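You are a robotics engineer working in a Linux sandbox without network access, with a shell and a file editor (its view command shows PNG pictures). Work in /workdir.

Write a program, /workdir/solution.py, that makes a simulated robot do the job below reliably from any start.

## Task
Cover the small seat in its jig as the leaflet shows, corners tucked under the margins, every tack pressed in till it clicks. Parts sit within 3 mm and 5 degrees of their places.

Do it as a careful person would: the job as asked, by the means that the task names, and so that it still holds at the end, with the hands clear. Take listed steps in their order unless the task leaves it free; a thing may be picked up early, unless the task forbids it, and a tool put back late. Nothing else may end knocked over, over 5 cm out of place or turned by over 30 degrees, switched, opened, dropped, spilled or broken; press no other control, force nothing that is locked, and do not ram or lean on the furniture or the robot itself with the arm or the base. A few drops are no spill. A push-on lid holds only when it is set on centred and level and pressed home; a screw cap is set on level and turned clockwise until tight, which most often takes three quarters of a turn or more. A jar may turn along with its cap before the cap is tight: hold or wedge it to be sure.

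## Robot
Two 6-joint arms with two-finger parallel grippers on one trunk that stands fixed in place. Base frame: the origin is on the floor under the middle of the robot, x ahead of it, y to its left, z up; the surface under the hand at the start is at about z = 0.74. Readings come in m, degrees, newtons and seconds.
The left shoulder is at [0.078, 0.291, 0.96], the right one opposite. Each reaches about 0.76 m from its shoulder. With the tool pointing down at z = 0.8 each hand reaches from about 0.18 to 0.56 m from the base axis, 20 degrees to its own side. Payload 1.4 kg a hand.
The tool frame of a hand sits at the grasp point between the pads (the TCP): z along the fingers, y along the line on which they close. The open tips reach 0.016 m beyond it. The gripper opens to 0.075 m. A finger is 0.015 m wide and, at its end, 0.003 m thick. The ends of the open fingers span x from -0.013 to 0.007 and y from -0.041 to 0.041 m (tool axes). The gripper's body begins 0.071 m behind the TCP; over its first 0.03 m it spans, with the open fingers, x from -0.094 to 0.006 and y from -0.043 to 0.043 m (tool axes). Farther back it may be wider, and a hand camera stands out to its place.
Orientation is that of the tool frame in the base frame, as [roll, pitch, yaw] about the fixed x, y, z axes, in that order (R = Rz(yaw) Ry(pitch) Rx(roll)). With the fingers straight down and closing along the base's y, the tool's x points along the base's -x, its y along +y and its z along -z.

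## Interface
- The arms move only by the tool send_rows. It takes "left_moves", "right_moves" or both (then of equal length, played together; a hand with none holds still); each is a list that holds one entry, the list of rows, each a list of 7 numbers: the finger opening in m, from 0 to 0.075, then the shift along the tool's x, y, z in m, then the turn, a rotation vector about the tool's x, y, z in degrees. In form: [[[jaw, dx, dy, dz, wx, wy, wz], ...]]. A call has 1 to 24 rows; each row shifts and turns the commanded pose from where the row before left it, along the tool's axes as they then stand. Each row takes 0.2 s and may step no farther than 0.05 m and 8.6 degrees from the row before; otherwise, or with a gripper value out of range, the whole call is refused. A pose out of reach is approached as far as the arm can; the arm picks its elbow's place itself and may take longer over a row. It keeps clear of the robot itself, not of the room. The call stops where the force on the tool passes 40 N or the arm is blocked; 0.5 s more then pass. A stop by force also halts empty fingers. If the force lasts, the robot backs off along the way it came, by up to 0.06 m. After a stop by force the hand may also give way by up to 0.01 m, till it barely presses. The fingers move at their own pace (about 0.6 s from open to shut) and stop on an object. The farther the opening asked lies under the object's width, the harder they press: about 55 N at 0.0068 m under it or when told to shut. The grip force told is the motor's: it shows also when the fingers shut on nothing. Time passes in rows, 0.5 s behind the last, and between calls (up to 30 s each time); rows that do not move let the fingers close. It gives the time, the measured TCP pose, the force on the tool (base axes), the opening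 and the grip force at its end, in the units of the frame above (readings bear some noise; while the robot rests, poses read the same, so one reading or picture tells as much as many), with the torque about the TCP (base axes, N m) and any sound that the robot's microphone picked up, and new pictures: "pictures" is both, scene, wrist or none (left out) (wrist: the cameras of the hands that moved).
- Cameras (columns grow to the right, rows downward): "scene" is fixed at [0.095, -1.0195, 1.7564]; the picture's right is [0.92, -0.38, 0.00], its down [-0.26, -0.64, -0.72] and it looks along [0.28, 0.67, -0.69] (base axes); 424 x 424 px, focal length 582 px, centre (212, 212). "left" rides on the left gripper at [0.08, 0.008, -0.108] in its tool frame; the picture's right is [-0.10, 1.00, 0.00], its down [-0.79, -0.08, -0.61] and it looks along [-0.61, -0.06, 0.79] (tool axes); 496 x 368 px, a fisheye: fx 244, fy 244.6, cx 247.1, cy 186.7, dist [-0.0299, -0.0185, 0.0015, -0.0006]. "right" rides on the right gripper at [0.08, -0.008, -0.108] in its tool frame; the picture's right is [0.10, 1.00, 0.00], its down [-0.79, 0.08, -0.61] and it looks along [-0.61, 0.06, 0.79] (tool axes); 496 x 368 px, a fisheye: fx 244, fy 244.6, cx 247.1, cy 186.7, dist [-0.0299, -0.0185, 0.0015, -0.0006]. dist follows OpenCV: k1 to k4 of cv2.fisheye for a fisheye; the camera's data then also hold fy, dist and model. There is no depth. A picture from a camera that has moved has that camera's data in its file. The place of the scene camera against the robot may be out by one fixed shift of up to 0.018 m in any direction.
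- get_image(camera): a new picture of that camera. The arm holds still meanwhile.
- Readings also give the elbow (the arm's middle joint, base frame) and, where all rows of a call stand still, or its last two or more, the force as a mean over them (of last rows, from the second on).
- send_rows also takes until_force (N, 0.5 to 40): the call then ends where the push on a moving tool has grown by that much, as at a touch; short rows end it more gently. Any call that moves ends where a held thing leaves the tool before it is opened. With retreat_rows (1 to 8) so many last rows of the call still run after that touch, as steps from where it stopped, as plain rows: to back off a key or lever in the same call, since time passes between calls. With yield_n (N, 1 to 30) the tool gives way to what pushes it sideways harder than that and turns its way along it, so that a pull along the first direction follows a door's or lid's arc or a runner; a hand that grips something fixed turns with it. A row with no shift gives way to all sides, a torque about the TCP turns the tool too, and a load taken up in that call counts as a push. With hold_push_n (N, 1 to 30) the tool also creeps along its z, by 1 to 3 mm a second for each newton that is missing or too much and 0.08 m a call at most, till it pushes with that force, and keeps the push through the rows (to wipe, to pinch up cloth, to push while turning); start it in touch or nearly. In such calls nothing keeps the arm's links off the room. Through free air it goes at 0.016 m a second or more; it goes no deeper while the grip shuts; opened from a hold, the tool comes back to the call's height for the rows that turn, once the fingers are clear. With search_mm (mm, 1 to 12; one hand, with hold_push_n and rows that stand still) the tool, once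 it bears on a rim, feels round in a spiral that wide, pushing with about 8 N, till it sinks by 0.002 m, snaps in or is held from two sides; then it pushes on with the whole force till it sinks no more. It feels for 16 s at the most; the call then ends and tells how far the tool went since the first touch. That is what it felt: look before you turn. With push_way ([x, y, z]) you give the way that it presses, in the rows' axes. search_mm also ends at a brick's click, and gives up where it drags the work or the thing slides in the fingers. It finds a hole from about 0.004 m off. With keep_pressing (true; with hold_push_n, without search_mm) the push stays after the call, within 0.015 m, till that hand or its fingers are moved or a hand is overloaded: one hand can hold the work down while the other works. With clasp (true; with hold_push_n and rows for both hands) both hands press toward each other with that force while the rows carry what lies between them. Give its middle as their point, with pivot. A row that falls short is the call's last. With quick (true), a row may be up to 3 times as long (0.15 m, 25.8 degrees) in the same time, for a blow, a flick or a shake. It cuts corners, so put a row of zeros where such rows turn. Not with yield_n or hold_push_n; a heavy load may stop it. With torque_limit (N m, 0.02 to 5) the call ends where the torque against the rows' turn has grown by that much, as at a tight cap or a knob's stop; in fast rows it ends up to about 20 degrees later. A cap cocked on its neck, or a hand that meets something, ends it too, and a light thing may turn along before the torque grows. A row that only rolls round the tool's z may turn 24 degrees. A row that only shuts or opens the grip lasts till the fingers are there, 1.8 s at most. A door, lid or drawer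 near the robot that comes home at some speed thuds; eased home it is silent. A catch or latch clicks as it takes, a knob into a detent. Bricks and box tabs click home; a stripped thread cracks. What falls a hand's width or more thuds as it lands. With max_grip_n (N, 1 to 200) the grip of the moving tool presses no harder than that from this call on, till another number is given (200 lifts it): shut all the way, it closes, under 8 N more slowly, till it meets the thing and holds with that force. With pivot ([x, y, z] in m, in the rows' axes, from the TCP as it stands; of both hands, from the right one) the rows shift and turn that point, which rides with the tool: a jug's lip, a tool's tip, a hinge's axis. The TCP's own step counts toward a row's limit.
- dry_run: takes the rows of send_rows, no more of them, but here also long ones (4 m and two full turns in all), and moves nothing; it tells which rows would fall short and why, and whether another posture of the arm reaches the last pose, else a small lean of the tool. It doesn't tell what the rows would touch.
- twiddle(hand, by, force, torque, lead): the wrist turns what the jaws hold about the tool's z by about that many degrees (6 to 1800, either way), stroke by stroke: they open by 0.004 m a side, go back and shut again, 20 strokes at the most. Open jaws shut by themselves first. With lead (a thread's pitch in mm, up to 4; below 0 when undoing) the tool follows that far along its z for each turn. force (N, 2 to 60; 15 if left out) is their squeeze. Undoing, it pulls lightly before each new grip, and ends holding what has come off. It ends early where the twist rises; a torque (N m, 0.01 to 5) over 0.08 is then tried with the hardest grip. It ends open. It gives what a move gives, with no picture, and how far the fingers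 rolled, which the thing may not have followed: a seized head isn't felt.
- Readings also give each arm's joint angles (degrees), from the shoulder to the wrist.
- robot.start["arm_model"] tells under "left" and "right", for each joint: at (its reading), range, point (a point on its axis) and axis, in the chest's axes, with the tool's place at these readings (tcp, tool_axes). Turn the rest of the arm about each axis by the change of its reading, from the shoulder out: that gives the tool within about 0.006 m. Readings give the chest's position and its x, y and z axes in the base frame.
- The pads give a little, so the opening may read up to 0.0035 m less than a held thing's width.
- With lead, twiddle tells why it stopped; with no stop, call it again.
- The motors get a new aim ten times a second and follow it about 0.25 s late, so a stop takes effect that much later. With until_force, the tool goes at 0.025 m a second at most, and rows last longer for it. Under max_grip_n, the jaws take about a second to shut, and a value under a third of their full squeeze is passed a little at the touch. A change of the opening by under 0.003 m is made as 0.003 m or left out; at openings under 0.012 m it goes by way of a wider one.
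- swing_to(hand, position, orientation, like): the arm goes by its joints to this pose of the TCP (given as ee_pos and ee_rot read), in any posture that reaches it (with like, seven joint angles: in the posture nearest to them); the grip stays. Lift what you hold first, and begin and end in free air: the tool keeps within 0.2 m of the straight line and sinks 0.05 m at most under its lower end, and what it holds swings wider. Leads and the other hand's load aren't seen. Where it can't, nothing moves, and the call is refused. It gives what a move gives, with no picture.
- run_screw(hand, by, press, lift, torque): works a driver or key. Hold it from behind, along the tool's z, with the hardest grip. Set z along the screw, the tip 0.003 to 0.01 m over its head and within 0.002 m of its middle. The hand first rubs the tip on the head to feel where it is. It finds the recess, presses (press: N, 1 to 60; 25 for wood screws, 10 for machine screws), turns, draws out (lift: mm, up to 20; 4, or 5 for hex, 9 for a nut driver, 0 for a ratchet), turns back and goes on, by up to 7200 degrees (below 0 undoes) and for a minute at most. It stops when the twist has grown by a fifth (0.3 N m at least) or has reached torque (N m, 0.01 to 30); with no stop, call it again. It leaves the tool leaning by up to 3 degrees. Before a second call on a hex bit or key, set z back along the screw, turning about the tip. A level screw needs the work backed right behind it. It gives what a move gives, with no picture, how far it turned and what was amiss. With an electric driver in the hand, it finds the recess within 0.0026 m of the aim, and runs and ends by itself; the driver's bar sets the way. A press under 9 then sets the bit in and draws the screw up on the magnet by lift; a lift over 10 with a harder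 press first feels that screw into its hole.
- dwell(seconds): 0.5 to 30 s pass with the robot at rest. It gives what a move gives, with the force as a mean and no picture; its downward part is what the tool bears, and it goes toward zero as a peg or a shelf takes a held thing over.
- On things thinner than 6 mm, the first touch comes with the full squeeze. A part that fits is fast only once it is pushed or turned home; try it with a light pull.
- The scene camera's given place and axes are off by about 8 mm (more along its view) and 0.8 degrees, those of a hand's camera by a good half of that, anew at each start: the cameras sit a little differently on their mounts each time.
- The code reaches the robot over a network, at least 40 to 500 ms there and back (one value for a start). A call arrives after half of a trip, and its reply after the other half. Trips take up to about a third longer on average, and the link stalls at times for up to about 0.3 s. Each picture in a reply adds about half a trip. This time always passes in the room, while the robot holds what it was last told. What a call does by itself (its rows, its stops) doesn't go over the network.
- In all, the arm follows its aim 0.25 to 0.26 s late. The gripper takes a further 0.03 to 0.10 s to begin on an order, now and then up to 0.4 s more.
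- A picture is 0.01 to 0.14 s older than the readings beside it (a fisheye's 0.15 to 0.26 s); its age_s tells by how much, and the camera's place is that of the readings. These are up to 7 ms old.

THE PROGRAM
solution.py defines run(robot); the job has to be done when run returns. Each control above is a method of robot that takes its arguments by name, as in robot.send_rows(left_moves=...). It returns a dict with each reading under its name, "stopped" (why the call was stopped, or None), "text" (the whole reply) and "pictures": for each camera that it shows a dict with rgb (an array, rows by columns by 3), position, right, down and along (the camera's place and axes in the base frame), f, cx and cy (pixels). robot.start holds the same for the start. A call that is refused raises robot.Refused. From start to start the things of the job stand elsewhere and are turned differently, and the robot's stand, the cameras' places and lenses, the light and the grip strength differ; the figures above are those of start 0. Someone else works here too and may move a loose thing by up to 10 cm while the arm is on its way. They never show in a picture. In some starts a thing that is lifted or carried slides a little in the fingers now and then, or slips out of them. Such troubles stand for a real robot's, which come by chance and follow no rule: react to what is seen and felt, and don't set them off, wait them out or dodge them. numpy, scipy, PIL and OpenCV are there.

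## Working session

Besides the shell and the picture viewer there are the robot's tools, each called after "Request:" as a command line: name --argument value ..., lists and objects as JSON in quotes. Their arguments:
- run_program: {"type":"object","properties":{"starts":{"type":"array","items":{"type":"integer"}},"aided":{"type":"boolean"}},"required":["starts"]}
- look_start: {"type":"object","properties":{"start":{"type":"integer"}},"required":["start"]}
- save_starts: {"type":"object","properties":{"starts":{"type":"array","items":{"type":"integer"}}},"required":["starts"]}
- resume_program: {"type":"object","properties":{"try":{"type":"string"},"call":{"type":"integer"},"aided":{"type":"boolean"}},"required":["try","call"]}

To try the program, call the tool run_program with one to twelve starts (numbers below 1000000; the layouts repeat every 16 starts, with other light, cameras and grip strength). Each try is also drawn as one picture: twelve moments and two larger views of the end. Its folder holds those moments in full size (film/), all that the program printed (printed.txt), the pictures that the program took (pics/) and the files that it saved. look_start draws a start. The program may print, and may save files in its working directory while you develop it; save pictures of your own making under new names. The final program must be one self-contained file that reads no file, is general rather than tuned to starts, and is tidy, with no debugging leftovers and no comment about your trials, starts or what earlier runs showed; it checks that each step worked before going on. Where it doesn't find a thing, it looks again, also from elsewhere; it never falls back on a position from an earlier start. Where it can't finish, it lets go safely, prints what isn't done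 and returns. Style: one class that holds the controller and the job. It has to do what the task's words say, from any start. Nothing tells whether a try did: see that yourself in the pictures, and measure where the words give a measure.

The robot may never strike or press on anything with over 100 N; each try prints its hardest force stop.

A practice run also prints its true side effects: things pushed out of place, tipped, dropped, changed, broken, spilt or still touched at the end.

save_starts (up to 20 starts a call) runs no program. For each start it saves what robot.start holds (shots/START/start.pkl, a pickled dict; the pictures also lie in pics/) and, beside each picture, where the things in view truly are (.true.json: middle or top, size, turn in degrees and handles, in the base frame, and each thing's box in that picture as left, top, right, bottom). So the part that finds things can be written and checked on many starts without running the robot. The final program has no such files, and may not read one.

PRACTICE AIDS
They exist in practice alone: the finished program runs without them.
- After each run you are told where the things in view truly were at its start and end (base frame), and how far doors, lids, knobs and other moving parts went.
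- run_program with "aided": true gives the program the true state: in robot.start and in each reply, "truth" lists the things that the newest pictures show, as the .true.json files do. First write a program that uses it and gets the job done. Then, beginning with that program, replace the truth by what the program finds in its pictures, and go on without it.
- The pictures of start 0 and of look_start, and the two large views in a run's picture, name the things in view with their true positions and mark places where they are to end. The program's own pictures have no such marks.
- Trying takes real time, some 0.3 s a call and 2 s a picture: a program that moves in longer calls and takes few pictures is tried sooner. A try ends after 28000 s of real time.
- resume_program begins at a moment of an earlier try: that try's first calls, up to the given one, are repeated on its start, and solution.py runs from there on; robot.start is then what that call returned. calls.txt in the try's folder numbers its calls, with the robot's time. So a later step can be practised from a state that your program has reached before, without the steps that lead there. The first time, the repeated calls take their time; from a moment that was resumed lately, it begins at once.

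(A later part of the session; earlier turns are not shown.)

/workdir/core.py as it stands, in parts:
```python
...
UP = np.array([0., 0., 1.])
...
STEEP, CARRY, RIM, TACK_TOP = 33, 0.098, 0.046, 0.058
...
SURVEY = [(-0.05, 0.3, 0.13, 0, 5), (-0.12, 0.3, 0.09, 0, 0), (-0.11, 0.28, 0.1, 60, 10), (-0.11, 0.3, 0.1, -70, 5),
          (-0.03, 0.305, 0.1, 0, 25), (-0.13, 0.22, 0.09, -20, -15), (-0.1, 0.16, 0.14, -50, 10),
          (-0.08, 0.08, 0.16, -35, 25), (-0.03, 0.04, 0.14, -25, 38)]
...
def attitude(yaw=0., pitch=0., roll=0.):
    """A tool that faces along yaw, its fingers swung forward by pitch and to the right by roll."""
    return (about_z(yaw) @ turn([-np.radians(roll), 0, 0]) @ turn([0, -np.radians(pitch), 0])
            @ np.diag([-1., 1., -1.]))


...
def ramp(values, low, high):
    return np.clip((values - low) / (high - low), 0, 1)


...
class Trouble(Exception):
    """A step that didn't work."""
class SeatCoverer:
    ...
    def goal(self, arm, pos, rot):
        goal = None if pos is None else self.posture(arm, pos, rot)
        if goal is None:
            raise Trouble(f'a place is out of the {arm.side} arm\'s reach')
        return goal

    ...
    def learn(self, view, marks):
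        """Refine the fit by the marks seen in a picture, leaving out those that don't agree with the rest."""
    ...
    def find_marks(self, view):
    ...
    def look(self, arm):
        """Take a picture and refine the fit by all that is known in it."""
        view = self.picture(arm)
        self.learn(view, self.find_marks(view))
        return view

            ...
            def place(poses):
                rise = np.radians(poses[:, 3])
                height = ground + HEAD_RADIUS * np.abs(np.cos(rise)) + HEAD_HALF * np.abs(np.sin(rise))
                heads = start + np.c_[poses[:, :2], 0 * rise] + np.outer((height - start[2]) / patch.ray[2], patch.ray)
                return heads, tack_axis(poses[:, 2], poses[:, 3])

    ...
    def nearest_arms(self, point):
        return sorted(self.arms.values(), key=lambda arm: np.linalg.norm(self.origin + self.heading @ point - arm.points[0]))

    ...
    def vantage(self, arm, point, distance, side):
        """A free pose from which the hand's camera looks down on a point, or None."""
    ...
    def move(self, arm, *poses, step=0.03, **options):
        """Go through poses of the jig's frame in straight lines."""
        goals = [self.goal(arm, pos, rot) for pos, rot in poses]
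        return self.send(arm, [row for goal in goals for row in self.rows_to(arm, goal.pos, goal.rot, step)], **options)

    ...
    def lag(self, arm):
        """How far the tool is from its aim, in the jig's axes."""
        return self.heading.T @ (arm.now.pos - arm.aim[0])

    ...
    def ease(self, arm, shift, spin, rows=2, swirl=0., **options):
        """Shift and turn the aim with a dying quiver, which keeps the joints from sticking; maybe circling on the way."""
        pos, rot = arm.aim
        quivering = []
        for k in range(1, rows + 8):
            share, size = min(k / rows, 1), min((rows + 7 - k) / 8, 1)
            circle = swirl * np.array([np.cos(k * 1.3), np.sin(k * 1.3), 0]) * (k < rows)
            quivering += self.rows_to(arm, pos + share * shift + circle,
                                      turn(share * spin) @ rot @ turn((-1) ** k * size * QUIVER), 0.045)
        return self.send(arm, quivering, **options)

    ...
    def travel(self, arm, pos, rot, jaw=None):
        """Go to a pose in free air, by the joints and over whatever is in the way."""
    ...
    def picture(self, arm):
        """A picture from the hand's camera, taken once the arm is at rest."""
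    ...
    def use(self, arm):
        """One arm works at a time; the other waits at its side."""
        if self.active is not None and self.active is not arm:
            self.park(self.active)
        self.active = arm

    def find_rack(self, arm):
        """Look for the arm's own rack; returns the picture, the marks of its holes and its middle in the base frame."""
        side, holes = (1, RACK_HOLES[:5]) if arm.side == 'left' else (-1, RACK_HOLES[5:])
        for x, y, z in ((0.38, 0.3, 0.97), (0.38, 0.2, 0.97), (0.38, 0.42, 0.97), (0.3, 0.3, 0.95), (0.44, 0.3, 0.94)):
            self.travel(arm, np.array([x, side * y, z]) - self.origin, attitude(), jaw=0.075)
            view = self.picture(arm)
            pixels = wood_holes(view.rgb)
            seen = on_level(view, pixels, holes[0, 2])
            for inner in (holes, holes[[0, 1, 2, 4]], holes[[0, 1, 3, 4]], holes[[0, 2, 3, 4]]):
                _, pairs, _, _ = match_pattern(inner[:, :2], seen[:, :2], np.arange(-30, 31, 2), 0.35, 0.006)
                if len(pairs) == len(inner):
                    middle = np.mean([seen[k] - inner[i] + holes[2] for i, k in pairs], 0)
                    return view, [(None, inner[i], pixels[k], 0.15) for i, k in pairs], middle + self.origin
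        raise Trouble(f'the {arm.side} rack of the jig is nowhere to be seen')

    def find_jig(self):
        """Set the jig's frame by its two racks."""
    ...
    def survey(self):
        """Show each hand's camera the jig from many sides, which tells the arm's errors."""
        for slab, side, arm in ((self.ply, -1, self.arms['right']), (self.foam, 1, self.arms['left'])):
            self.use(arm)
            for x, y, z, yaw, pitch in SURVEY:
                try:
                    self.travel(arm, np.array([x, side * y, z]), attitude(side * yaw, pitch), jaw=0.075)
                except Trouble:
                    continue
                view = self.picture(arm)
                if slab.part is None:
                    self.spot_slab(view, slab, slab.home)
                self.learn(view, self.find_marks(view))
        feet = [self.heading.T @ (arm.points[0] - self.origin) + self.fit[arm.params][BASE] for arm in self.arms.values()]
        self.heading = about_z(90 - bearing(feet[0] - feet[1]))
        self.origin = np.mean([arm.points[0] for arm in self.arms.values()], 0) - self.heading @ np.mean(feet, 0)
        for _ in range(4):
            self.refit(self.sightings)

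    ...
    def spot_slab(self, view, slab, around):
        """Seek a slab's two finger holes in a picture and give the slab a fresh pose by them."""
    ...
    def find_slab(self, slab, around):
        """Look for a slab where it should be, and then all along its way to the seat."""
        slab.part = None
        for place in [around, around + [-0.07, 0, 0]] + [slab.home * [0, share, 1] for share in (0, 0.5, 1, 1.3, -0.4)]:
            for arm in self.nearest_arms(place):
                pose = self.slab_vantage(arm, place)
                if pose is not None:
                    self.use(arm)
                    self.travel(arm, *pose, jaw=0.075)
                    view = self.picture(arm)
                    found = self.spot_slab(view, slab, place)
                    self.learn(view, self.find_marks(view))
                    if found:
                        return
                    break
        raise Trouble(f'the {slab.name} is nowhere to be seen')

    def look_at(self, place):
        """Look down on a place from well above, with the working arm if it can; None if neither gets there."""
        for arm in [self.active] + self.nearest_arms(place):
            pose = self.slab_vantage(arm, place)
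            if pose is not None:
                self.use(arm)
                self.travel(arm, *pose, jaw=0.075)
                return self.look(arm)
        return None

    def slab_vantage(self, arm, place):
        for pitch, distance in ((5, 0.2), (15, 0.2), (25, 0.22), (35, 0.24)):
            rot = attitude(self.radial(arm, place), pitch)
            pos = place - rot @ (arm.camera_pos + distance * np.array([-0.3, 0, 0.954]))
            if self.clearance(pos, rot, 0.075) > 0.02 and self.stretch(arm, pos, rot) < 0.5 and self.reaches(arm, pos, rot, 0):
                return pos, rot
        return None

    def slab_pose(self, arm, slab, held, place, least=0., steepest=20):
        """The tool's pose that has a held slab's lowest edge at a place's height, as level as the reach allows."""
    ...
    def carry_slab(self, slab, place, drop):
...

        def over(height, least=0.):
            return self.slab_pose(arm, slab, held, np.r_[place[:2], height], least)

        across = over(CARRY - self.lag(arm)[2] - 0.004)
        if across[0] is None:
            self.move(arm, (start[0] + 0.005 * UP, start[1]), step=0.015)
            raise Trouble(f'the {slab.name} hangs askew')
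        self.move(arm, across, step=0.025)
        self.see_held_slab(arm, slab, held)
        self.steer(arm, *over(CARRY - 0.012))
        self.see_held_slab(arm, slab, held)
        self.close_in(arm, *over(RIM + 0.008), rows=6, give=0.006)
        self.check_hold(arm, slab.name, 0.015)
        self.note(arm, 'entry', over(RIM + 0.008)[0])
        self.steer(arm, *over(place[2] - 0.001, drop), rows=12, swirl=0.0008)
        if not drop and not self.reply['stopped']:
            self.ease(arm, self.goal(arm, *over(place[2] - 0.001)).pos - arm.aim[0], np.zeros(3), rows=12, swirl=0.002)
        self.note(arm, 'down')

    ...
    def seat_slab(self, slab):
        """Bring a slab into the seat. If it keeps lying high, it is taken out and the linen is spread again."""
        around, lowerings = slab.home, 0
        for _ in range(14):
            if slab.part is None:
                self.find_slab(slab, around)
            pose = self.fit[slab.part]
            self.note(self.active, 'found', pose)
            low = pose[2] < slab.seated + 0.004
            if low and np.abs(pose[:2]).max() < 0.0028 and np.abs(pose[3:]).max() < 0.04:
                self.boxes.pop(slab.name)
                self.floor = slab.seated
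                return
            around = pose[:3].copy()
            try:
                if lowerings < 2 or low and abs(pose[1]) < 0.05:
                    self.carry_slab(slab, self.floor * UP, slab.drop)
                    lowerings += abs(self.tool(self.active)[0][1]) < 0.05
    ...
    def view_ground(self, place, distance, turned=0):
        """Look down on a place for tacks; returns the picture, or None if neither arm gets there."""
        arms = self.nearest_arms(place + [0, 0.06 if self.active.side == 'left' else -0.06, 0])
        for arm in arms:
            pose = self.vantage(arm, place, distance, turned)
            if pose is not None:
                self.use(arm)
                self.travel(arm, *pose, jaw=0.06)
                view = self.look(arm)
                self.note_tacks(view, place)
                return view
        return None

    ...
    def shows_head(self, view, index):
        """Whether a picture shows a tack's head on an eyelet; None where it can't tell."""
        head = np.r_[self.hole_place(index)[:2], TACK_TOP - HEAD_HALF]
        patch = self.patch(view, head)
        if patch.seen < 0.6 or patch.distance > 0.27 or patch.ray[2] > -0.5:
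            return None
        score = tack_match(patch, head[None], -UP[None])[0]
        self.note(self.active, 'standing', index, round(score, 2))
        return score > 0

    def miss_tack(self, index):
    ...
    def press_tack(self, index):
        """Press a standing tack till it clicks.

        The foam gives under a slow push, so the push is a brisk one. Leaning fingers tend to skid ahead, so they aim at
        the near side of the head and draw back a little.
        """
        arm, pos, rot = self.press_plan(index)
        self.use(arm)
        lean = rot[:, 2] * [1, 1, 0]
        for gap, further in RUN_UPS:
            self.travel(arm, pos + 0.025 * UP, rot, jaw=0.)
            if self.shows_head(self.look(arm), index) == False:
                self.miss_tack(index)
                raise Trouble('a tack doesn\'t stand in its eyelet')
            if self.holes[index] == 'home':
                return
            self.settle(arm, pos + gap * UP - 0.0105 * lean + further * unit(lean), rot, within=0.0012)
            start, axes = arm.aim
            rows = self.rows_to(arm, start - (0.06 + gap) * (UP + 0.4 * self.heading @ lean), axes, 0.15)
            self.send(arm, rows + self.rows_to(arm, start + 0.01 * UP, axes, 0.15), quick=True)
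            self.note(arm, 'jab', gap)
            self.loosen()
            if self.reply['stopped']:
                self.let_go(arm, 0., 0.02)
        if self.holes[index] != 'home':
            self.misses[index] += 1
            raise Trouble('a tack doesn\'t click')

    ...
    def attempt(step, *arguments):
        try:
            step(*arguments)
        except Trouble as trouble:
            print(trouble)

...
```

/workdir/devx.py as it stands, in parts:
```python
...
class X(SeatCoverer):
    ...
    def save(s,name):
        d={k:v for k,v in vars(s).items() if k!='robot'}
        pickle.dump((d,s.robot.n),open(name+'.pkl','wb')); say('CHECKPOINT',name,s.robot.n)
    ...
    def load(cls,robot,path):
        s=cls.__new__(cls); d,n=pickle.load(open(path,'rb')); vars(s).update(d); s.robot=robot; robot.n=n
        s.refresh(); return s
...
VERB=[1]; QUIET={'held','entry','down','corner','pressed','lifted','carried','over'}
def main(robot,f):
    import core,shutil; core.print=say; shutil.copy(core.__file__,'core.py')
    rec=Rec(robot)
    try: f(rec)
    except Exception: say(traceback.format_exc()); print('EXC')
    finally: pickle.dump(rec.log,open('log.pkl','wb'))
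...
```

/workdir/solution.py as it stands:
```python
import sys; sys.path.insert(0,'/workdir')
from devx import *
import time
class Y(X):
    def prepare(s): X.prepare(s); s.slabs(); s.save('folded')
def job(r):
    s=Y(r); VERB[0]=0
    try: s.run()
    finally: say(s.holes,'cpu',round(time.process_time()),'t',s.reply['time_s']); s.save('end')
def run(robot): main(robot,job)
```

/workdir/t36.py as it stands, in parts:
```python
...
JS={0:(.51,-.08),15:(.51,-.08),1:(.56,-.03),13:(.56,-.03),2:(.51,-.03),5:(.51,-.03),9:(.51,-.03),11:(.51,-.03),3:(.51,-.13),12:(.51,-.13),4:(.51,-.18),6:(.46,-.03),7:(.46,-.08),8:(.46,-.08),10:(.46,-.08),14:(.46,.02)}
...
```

```bash
cd /workdir && cat > t61.py <<'E'
from devx import *
import glob,re
from t36 import JS
for d in sorted(sum((glob.glob(f'runs/{r}*') for r in sys.argv[1:]),[])):
    log=pickle.load(open(d+'/log.pkl','rb')); J=np.array(JS[int(d.split('start')[1])%16])
    last={}
    for _,_,r in log:
        for t in r.get('truth') or []:
            for k in ('foam','ply','covering jig'):
                if k in t['name']: last[k]=t
    f=lambda k:((np.array(last[k]['centre'][:2])-J)*1000).round(1) if k in last else None
    found=[l for l in open(d+'/out.txt') if ' found [' in l]
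    acc=[re.search(r'\[(.*?)\]',l).group(1).split()[:3] for l in found]
    acc=[(round(float(a[0])*1000,1),round(float(a[1])*1000,1),round(float(a[2])*1000)) for a in acc if abs(float(a[1]))<0.02]
    print(d[5:].ljust(13),'foam',f('foam'),last['foam']['yaw'],'ply',f('ply'),'jig',f('covering jig'),acc)
print(last['foam'],last['covering jig'])
E
python t61.py 043 047 051
```

```text
043_start0    foam [2. 1.] -90.0 ply [1. 0.] jig [-30.   0.] [(1.1, -0.0, 33), (-0.2, 0.8, 43)]
043_start1    foam [2. 2.] -90.0 ply [2. 1.] jig [-30.   0.] [(2.1, -0.2, 33), (-1.5, 0.4, 44)]
043_start2    foam [ 17. 259.] -90.0 ply [  25. -305.] jig None []
043_start3    foam [4. 2.] -91.0 ply [3. 2.] jig [-28.   0.] [(0.0, 0.9, 33), (-0.7, 1.1, 44)]
043_start4    foam [0. 1.] -90.0 ply [2. 0.] jig [-30.   0.] [(0.7, 1.2, 33), (-2.0, -0.8, 43)]
043_start5    foam [-1.  2.] -90.0 ply [0. 0.] jig [-30.   0.] [(-0.8, 0.9, 33), (-2.3, 0.0, 43)]
043_start6    foam [ 0. -1.] -90.0 ply [ 2. -1.] jig [-30.   0.] [(-1.4, -1.1, 34), (-2.0, 0.5, 44)]
043_start7    foam [0. 2.] -90.0 ply [1. 1.] jig [-30.   0.] [(1.1, 0.9, 33), (-1.2, -0.4, 43)]
047_start10   foam [0. 1.] -90.0 ply [  25. -305.] jig [-30.   0.] [(0.1, 1.4, 33)]
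047_start11   foam [2. 0.] -90.0 ply [2. 0.] jig [-30.   0.] [(1.3, -0.2, 33), (-0.1, -0.5, 43)]
047_start12   foam [0. 1.] -90.0 ply [1. 1.] jig [-30.   0.] [(2.8, -0.4, 33), (1.0, -0.9, 55), (-0.6, 0.1, 33), (-1.0, 0.8, 44)]
047_start13   foam [2. 1.] -90.0 ply [2. 1.] jig [-30.   0.] [(-1.0, -0.0, 33), (1.5, -0.1, 43)]
047_start14   foam [ 2. -1.] -91.0 ply [ 2. -1.] jig [-30.   0.] [(-0.3, 0.4, 34), (0.2, -0.5, 43)]
047_start15   foam [2. 1.] -90.0 ply [  25. -305.] jig [-30.   0.] [(7.1, 1.0, 56), (2.0, 0.8, 33)]
047_start8    foam [0. 2.] -90.0 ply [0. 1.] jig [-30.   0.] [(-0.5, 1.1, 33), (-1.7, 0.5, 44)]
047_start9    foam [1. 1.] -90.0 ply [2. 0.] jig [-30.   0.] [(-1.2, -0.9, 33), (0.1, -0.3, 43)]
051_start10   foam [2. 1.] -90.0 ply [2. 1.] jig [-30.   0.] [(0.7, -0.2, 33), (1.2, -0.1, 43)]
051_start15   foam [2. 2.] -90.0 ply [2. 1.] jig [-30.   0.] [(0.5, 1.2, 33), (1.2, 0.0, 43)]
051_start2    foam [ 25. 305.] -90.0 ply [  25. -305.] jig [-30.   0.] []
051_start3    foam [1. 2.] -91.0 ply [1. 1.] jig [-30.   0.] [(-0.6, 0.9, 33), (0.5, -0.2, 43)]
051_start9    foam [1. 0.] -90.0 ply [ 2. -1.] jig [-30.   0.] [(0.3, 0.8, 33), (0.2, -1.0, 43)]
051_start904  foam [2. 2.] -90.0 ply [2. 0.] jig [-30.   0.] [(0.5, 1.5, 33), (1.1, -0.3, 43)]
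051_start909  foam [ 25. 305.] -90.0 ply [  25. -305.] jig [-30.   0.] []
051_start913  foam [0. 1.] -89.0 ply [0. 0.] jig [-30.   0.] [(1.4, -0.3, 33), (1.0, -0.7, 43)]
{'name': 'firm foam slab', 'centre': [0.56, -0.029, 0.771], 'size': [0.237, 0.187, 0.03], 'yaw': -89.0, 'tilt': 0, 'foot_top_z': [0.756, 0.786]} {'name': 'covering jig', 'centre': [0.53, -0.03, 0.753], 'size': [0.88, 0.36, 0.027], 'yaw': -90.0, 'tilt': 0, 'foot_top_z': [0.74, 0.767]}
```

```bash
cd /workdir && cat > t62.py <<'E'
from devx import *
import glob,re
from t36 import JS
for d in sorted(sum((glob.glob(f'runs/{r}*') for r in sys.argv[1:]),[])):
    log=pickle.load(open(d+'/log.pkl','rb')); J=np.array(JS[int(d.split('start')[1])%16])
    seq={k:[] for k in ('foam','ply','covering jig')}
    for n,(_,_,r) in enumerate(log):
        for t in r.get('truth') or []:
            for k in seq:
                if k in t['name']:
                    v=tuple(int(round(u)) for u in (np.array(t['centre'][:2])-J+[0.03*(k[0]=='c'),0])*1000)
                    if abs(v[1])<10 and t['centre'][2]<0.792 and (not seq[k] or seq[k][-1][1]!=v): seq[k].append((n,v))
                    if k[0]=='c': lastj=n
    print(d[5:].ljust(13),' | '.join(k[:4]+' '+' '.join(f'{n}:{v[0]},{v[1]}' for n,v in s[:1]+s[1:][-5:]) for k,s in seq.items()),'lastjig',lastj,len(log))
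E
python t62.py 043 047 051; python - <<'E'
import pickle
for t in pickle.load(open('/workdir/runs/051_start3/log.pkl','rb'))[0][2]['truth'][:2]: print(t)
E
```

```text
043_start0    foam 60:1,1 312:1,2 322:2,2 409:1,2 410:2,2 591:2,1 | ply 82:1,1 410:1,0 497:2,0 543:1,0 592:1,-1 600:1,0 | cove 40:0,0 lastjig 602 610
043_start1    foam 59:1,0 60:2,0 79:0,1 219:1,1 305:2,2 | ply 79:-2,2 256:1,0 305:3,1 314:2,1 393:3,2 425:2,1 | cove 18:0,0 lastjig 550 559
043_start2    foam  | ply  | cove  lastjig 550 79
043_start3    foam 63:0,1 84:1,1 85:0,2 142:1,2 178:4,2 | ply 85:-1,2 111:0,2 142:1,2 178:3,2 | cove 54:0,0 178:2,0 lastjig 180 187
043_start4    foam 94:4,-1 114:-2,1 212:-2,0 218:-2,1 250:-1,1 458:0,1 | ply 114:-2,0 415:0,0 416:1,0 458:2,1 507:1,1 555:2,0 | cove 2:0,0 lastjig 618 624
043_start5    foam 61:-2,1 256:-1,2 262:-2,2 450:-1,2 483:-1,1 584:-1,2 | ply 97:-1,2 450:0,1 482:-1,1 483:0,0 576:0,1 683:0,0 | cove 28:0,0 lastjig 685 693
043_start6    foam 58:-1,-1 82:0,0 83:-2,1 312:-1,-1 456:0,-1 | ply 83:-2,2 491:0,0 554:1,-1 602:2,-1 603:1,-1 610:2,-1 | cove 23:0,0 lastjig 612 619
043_start7    foam 70:0,1 71:1,1 92:-1,1 93:-2,2 334:-1,2 465:0,2 | ply 93:-2,1 376:0,1 421:0,2 465:1,2 565:0,1 651:1,1 | cove 62:0,0 lastjig 660 666
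047_start10   foam 60:0,1 | ply  | cove 37:0,0 lastjig 83 85
047_start11   foam 59:1,0 92:1,1 103:2,1 315:3,1 638:2,0 | ply 92:0,2 361:2,1 405:2,0 527:1,0 571:2,1 638:2,0 | cove 52:0,0 lastjig 649 658
047_start12   foam 59:1,-1 447:0,1 565:1,1 700:0,1 705:1,1 706:0,1 | ply 188:2,2 409:0,1 447:1,0 565:1,1 566:2,1 709:1,1 | cove 53:0,0 lastjig 929 931
047_start13   foam 61:-2,-1 359:1,0 367:1,1 411:2,1 522:1,1 523:2,1 | ply 82:1,2 483:3,0 496:2,0 522:2,1 523:2,0 564:2,1 | cove 53:0,0 lastjig 572 584
047_start14   foam 62:0,1 81:-1,1 82:1,1 459:1,0 512:1,-1 579:2,-1 | ply 82:1,0 341:1,1 377:2,0 459:2,-1 512:2,-2 578:2,-1 | cove 30:0,0 lastjig 635 642
047_start15   foam 91:2,0 92:2,1 | ply  | cove 66:0,0 lastjig 101 114
047_start8    foam 60:0,1 82:-2,3 133:-1,3 138:-2,3 201:-1,3 517:0,2 | ply 81:-1,1 292:-1,2 433:0,2 517:0,1 571:1,1 641:0,1 | cove 19:0,0 lastjig 655 664
047_start9    foam 63:-1,-1 64:0,0 85:0,1 454:1,1 | ply 85:1,2 331:2,0 379:1,0 387:2,0 504:1,0 512:2,0 | cove 57:0,0 lastjig 784 786
051_start10   foam 67:1,-1 87:1,1 88:2,1 | ply 87:1,1 88:2,0 204:2,1 | cove 37:0,0 lastjig 635 641
051_start15   foam 58:0,1 59:1,1 81:2,2 | ply 83:2,1 302:2,1 364:2,2 447:2,1 491:2,2 497:2,1 | cove 52:0,0 lastjig 579 588
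051_start2    foam  | ply  | cove 55:0,0 lastjig 56 69
051_start3    foam 62:-1,1 88:0,1 89:1,1 372:1,2 457:2,2 502:1,2 | ply 89:1,1 204:1,0 372:2,0 417:2,1 449:2,2 504:1,1 | cove 53:0,0 lastjig 603 613
051_start9    foam 60:0,-2 84:1,2 356:0,0 363:0,1 409:1,1 624:1,0 | ply 84:1,2 363:0,0 364:1,0 409:2,0 503:1,-1 511:2,-1 | cove 53:0,0 lastjig 636 643
051_start904  foam 58:0,2 100:1,2 283:1,3 327:1,2 417:2,3 607:2,2 | ply 100:0,1 417:2,2 515:2,1 522:2,2 562:2,1 607:2,0 | cove 53:0,0 lastjig 656 665
051_start909  foam  | ply  | cove 52:0,0 lastjig 53 66
051_start913  foam 59:1,0 100:2,1 196:2,0 333:2,1 563:1,1 635:0,1 | ply 84:1,0 467:2,1 558:1,1 561:1,0 563:0,1 636:0,0 | cove 0:0,0 lastjig 645 654
{'name': 'firm foam slab', 'centre': [0.535, 0.175, 0.775], 'size': [0.237, 0.187, 0.03], 'yaw': -90.0, 'tilt': 0, 'foot_top_z': [0.76, 0.79]}
{'name': 'drilled seat ply', 'centre': [0.535, -0.435, 0.765], 'size': [0.238, 0.188, 0.009], 'yaw': -90.0, 'tilt': 0, 'foot_top_z': [0.76, 0.769]}
```

```bash
cd /workdir && cat > t63.py <<'E'
from devx import *
import glob,re,ast
E={'foam':[],'ply':[]}
for d in sorted(sum((glob.glob(f'runs/{r}*') for r in sys.argv[1:]),[])):
    L=open(d+'/out.txt').read().split('\n'); line=d[5:].ljust(13)
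    for a,b in zip(L,L[1:]):
        if ' found [' in a and 'truth' in b:
            m=np.array(re.search(r'\[(.*?)\]',a).group(1).split()[:3],float)*1000
            T={n[:4]:v for n,v,_,_ in ast.literal_eval(b[b.index('['):b.index('] {')+1])}
            if abs(m[1])<10 and m[2]<47:
                k='foam' if m[2]<38 else 'ply'; t=T.get('firm' if k=='foam' else 'dril')
                if t: E[k].append(np.r_[m[:2],t[:2],(T.get('firm') or [np.nan]*2)[:2]]); line+=f" {k} {a.split()[1]} {m[:2].round(1)} {t[:2]} foam {T.get('firm',[0,0])[:2]}"
    print(line)
for k,v in E.items(): v=np.array(v); print(k,np.nanmean(v,0).round(2),np.nanstd(v,0).round(2),'err',(v[:,:2]-v[:,2:4]).mean(0),(v[:,:2]-v[:,2:4]).std(0))
E
python t63.py 043 047 051
```

```text
043_start0    foam r [ 1.1 -0. ] [1.0, 0.0] foam [1.0, 0.0] ply r [-0.2  0.8] [0.0, 2.0] foam [1.0, 2.0]
043_start1    foam r [ 2.1 -0.2] [2.0, 0.0] foam [2.0, 0.0] ply r [-1.5  0.4] [-2.0, 2.0] foam [0.0, 1.0]
043_start2   
043_start3    foam r [0.  0.9] [0.0, 1.0] foam [0.0, 1.0] ply r [-0.7  1.1] [-1.0, 2.0] foam [0.0, 2.0]
043_start4    foam r [0.7 1.2] [0.0, 1.0] foam [0.0, 1.0] ply r [-2.  -0.8] [-2.0, 0.0] foam [-2.0, 1.0]
043_start5    foam r [-0.8  0.9] [-1.0, 1.0] foam [-1.0, 1.0] ply r [-2.3  0. ] [-2.0, 2.0] foam [-2.0, 2.0]
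043_start6    foam r [-1.4 -1.1] [-1.0, -1.0] foam [-1.0, -1.0] ply r [-2.   0.5] [-2.0, 2.0] foam [-2.0, 1.0]
043_start7    foam r [1.1 0.9] [1.0, 1.0] foam [1.0, 1.0] ply r [-1.2 -0.4] [-2.0, 1.0] foam [-2.0, 2.0]
047_start10   foam r [0.1 1.4] [0.0, 1.0] foam [0.0, 1.0]
047_start11   foam r [ 1.3 -0.2] [1.0, 0.0] foam [1.0, 0.0] ply r [-0.1 -0.5] [1.0, 1.0] foam [1.0, 1.0]
047_start12   foam r [ 2.8 -0.4] [2.0, -1.0] foam [2.0, -1.0] foam r [-0.6  0.1] [-1.0, 0.0] foam [-1.0, 0.0] ply r [-1.   0.8] [-2.0, 1.0] foam [-2.0, 2.0]
047_start13   foam r [-1. -0.] [-2.0, 0.0] foam [-2.0, 0.0] ply r [ 1.5 -0.1] [2.0, 1.0] foam [1.0, 2.0]
047_start14   foam l [-0.3  0.4] [0.0, 1.0] foam [0.0, 1.0] ply l [ 0.2 -0.5] [1.0, 0.0] foam [1.0, 1.0]
047_start15   foam r [2.  0.8] [2.0, 1.0] foam [2.0, 1.0]
047_start8    foam r [-0.5  1.1] [0.0, 2.0] foam [0.0, 2.0] ply r [-1.7  0.5] [-2.0, 2.0] foam [-2.0, 3.0]
047_start9    foam r [-1.2 -0.9] [0.0, 0.0] foam [0.0, 0.0] ply r [ 0.1 -0.3] [1.0, 1.0] foam [0.0, 1.0]
051_start10   foam r [ 0.7 -0.2] [1.0, -1.0] foam [1.0, -1.0] ply r [ 1.2 -0.1] [2.0, 0.0] foam [2.0, 1.0]
051_start15   foam r [0.5 1.2] [1.0, 1.0] foam [1.0, 1.0] ply r [1.2 0. ] [2.0, 1.0] foam [2.0, 2.0]
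051_start2   
051_start3    foam r [-0.6  0.9] [-1.0, 1.0] foam [-1.0, 1.0] ply r [ 0.5 -0.2] [1.0, 1.0] foam [1.0, 1.0]
051_start9    foam r [0.3 0.8] [1.0, 0.0] foam [1.0, 0.0] ply r [ 0.2 -1. ] [1.0, 0.0] foam [1.0, 2.0]
051_start904  foam r [0.5 1.5] [1.0, 1.0] foam [1.0, 1.0] ply r [ 1.1 -0.3] [2.0, 0.0] foam [1.0, 2.0]
051_start909 
051_start913  foam r [ 1.4 -0.3] [2.0, -1.0] foam [2.0, -1.0] ply r [ 1.  -0.7] [1.0, 0.0] foam [1.0, 1.0]
foam [0.37 0.4  0.41 0.36 0.41 0.36] [1.11 0.73 1.11 0.83 1.11 0.83] err [-0.0364  0.0364] [0.521  0.4647]
ply [-0.3  -0.04 -0.05  1.    0.    1.58] [1.2  0.57 1.64 0.79 1.45 0.59] err [-0.2474 -1.0421] [0.6038 0.4998]
```

```bash
cd /workdir && cp core.py old_core10.py && python - <<'E'
s=open('core.py').read()
def rep(a,b):
    global s
    assert s.count(a)==1,(a,s.count(a)); s=s.replace(a,b)
rep("circle = swirl * np.array([np.cos(k * 1.3), np.sin(k * 1.3), 0]) * (k < rows)",
    "circle = swirl * np.array([np.cos(k * 1.3), np.sin(k * 1.3), 0]) * ramp(k, rows, 0.6 * rows)")
rep("""        def over(height, least=0.):
            return self.slab_pose(arm, slab, held, np.r_[place[:2], height], least)

        across = over(CARRY - self.lag(arm)[2] - 0.004)
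        if across[0] is None:
            self.move(arm, (start[0] + 0.005 * UP, start[1]), step=0.015)
            raise Trouble(f'the {slab.name} hangs askew')
        self.move(arm, across, step=0.025)
""","""        def over(height, least=0.):
            pose = self.slab_pose(arm, slab, held, np.r_[place[:2], height], least)
            if pose[0] is None:
                self.move(arm, (start[0] + 0.09 * UP, start[1]), (start[0] + 0.005 * UP, start[1]), step=0.015)
                raise Trouble(f'the {slab.name} hangs askew')
            return pose

        self.move(arm, over(CARRY - self.lag(arm)[2] - 0.004), step=0.025)
""")
open('core_tmp.py','w').write(s)
E
grep -n "askew" runs/0[345]*/out.txt | head; grep -n "def ease" -A12 core.py
```

```text
runs/045_start4/out.txt:27:the foam hangs askew; looking again
runs/045_start4/out.txt:47:the foam hangs askew; looking again
1030:    def ease(self, arm, shift, spin, rows=2, swirl=0., **options):
1031-        """Shift and turn the aim with a dying quiver, which keeps the joints from sticking; maybe circling on the way."""
1032-        pos, rot = arm.aim
1033-        quivering = []
1034-        for k in range(1, rows + 8):
1035-            share, size = min(k / rows, 1), min((rows + 7 - k) / 8, 1)
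1036-            circle = swirl * np.array([np.cos(k * 1.3), np.sin(k * 1.3), 0]) * (k < rows)
1037-            quivering += self.rows_to(arm, pos + share * shift + circle,
1038-                                      turn(share * spin) @ rot @ turn((-1) ** k * size * QUIVER), 0.045)
1039-        return self.send(arm, quivering, **options)
1040-
1041-    def steer(self, arm, pos, rot, gain=1., **options):
1042-        """Ease the aim on by as much as the tool is off a pose, which makes up for a load's sag."""
```

```bash
cd /workdir && rm core_tmp.py && python - <<'E'
s=open('core.py').read()
def rep(a,b):
    global s
    assert s.count(a)==1,(a,s.count(a)); s=s.replace(a,b)
rep("circle = swirl * np.array([np.cos(k * 1.3), np.sin(k * 1.3), 0]) * (k < rows)",
    "circle = swirl * np.array([np.cos(k * 1.3), np.sin(k * 1.3), 0]) * ramp(k, rows, 0.5 * rows)")
rep("""            self.ease(arm, self.goal(arm, *over(place[2] - 0.001)).pos - arm.aim[0], np.zeros(3), rows=12, swirl=0.002)
""","""            self.ease(arm, self.goal(arm, *over(place[2] - 0.001)).pos - arm.aim[0], np.zeros(3), rows=16, swirl=0.002)
""")
rep("if low and np.abs(pose[:2]).max() < 0.0028 and","if low and np.linalg.norm(pose[:2]) < 0.0028 and")
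rep("""    def look_at(self, place):
        \"\"\"Look down on a place from well above, with the working arm if it can; None if neither gets there.\"\"\"
        for arm in [self.active] + self.nearest_arms(place):
            pose = self.slab_vantage(arm, place)
            if pose is not None:
                self.use(arm)
                self.travel(arm, *pose, jaw=0.075)
                return self.look(arm)
        return None
""","""    def look_at(self, place):
        \"\"\"Look down on a place from well above, with the working arm if it can; None if neither gets there.\"\"\"
        for arm in [self.active] + self.nearest_arms(place):
            if self.visit(arm, self.slab_vantage(arm, place), 0.075):
                return self.look(arm)
        return None
""")
rep("""            for arm in self.nearest_arms(place):
                pose = self.slab_vantage(arm, place)
                if pose is not None:
                    self.use(arm)
                    self.travel(arm, *pose, jaw=0.075)
                    view = self.picture(arm)
""","""            for arm in self.nearest_arms(place):
                if self.visit(arm, self.slab_vantage(arm, place), 0.075):
                    view = self.picture(arm)
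""")
rep("""            pose = self.vantage(arm, place, distance, turned)
            if pose is not None:
                self.use(arm)
                self.travel(arm, *pose, jaw=0.06)
                view = self.look(arm)
""","""            if self.visit(arm, self.vantage(arm, place, distance, turned), 0.06):
                view = self.look(arm)
""")
rep("""            self.use(arm)
            for x, y, z, yaw, pitch in SURVEY:
                try:
                    self.travel(arm, np.array([x, side * y, z]), attitude(side * yaw, pitch), jaw=0.075)
                except Trouble:
                    continue
                view = self.picture(arm)
                if slab.part is None:
                    self.spot_slab(view, slab, slab.home)
                self.learn(view, self.find_marks(view))
""","""            for x, y, z, yaw, pitch in SURVEY:
                if self.visit(arm, (np.array([x, side * y, z]), attitude(side * yaw, pitch)), 0.075):
                    view = self.picture(arm)
                    if slab.part is None:
                        self.spot_slab(view, slab, slab.home)
                    self.learn(view, self.find_marks(view))
""")
rep("""    def find_rack(self, arm):""","""    def visit(self, arm, pose, jaw):
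        \"\"\"Take an empty hand to a pose, if there is one; tells whether it got there.\"\"\"
        if pose is None:
            return False
        self.use(arm)
        try:
            self.travel(arm, *pose, jaw=jaw)
        except Trouble:
            return False
        return True

    def find_rack(self, arm):""")
rep("""            self.travel(arm, np.array([x, side * y, z]) - self.origin, attitude(), jaw=0.075)
            view = self.picture(arm)
""","""            self.attempt(self.travel, arm, np.array([x, side * y, z]) - self.origin, attitude(), 0.075)
            view = self.picture(arm)
""")
rep("        return score > 0\n","        return bool(score > 0)\n")
rep("index) == False:","index) is False:")
open('core.py','w').write(s)
E
cat > dev_slab.py <<'E'
import sys; sys.path.insert(0,'/workdir')
from devx import *
def job(r):
    s=X(r); VERB[0]=0
    s.find_jig(); s.survey()
    for slab in (s.foam,s.ply): s.seat_slab(slab)
    s.save('seated')
def run(robot): main(robot,job)
E
cp dev_slab.py solution.py
```

```text
(no output)
```

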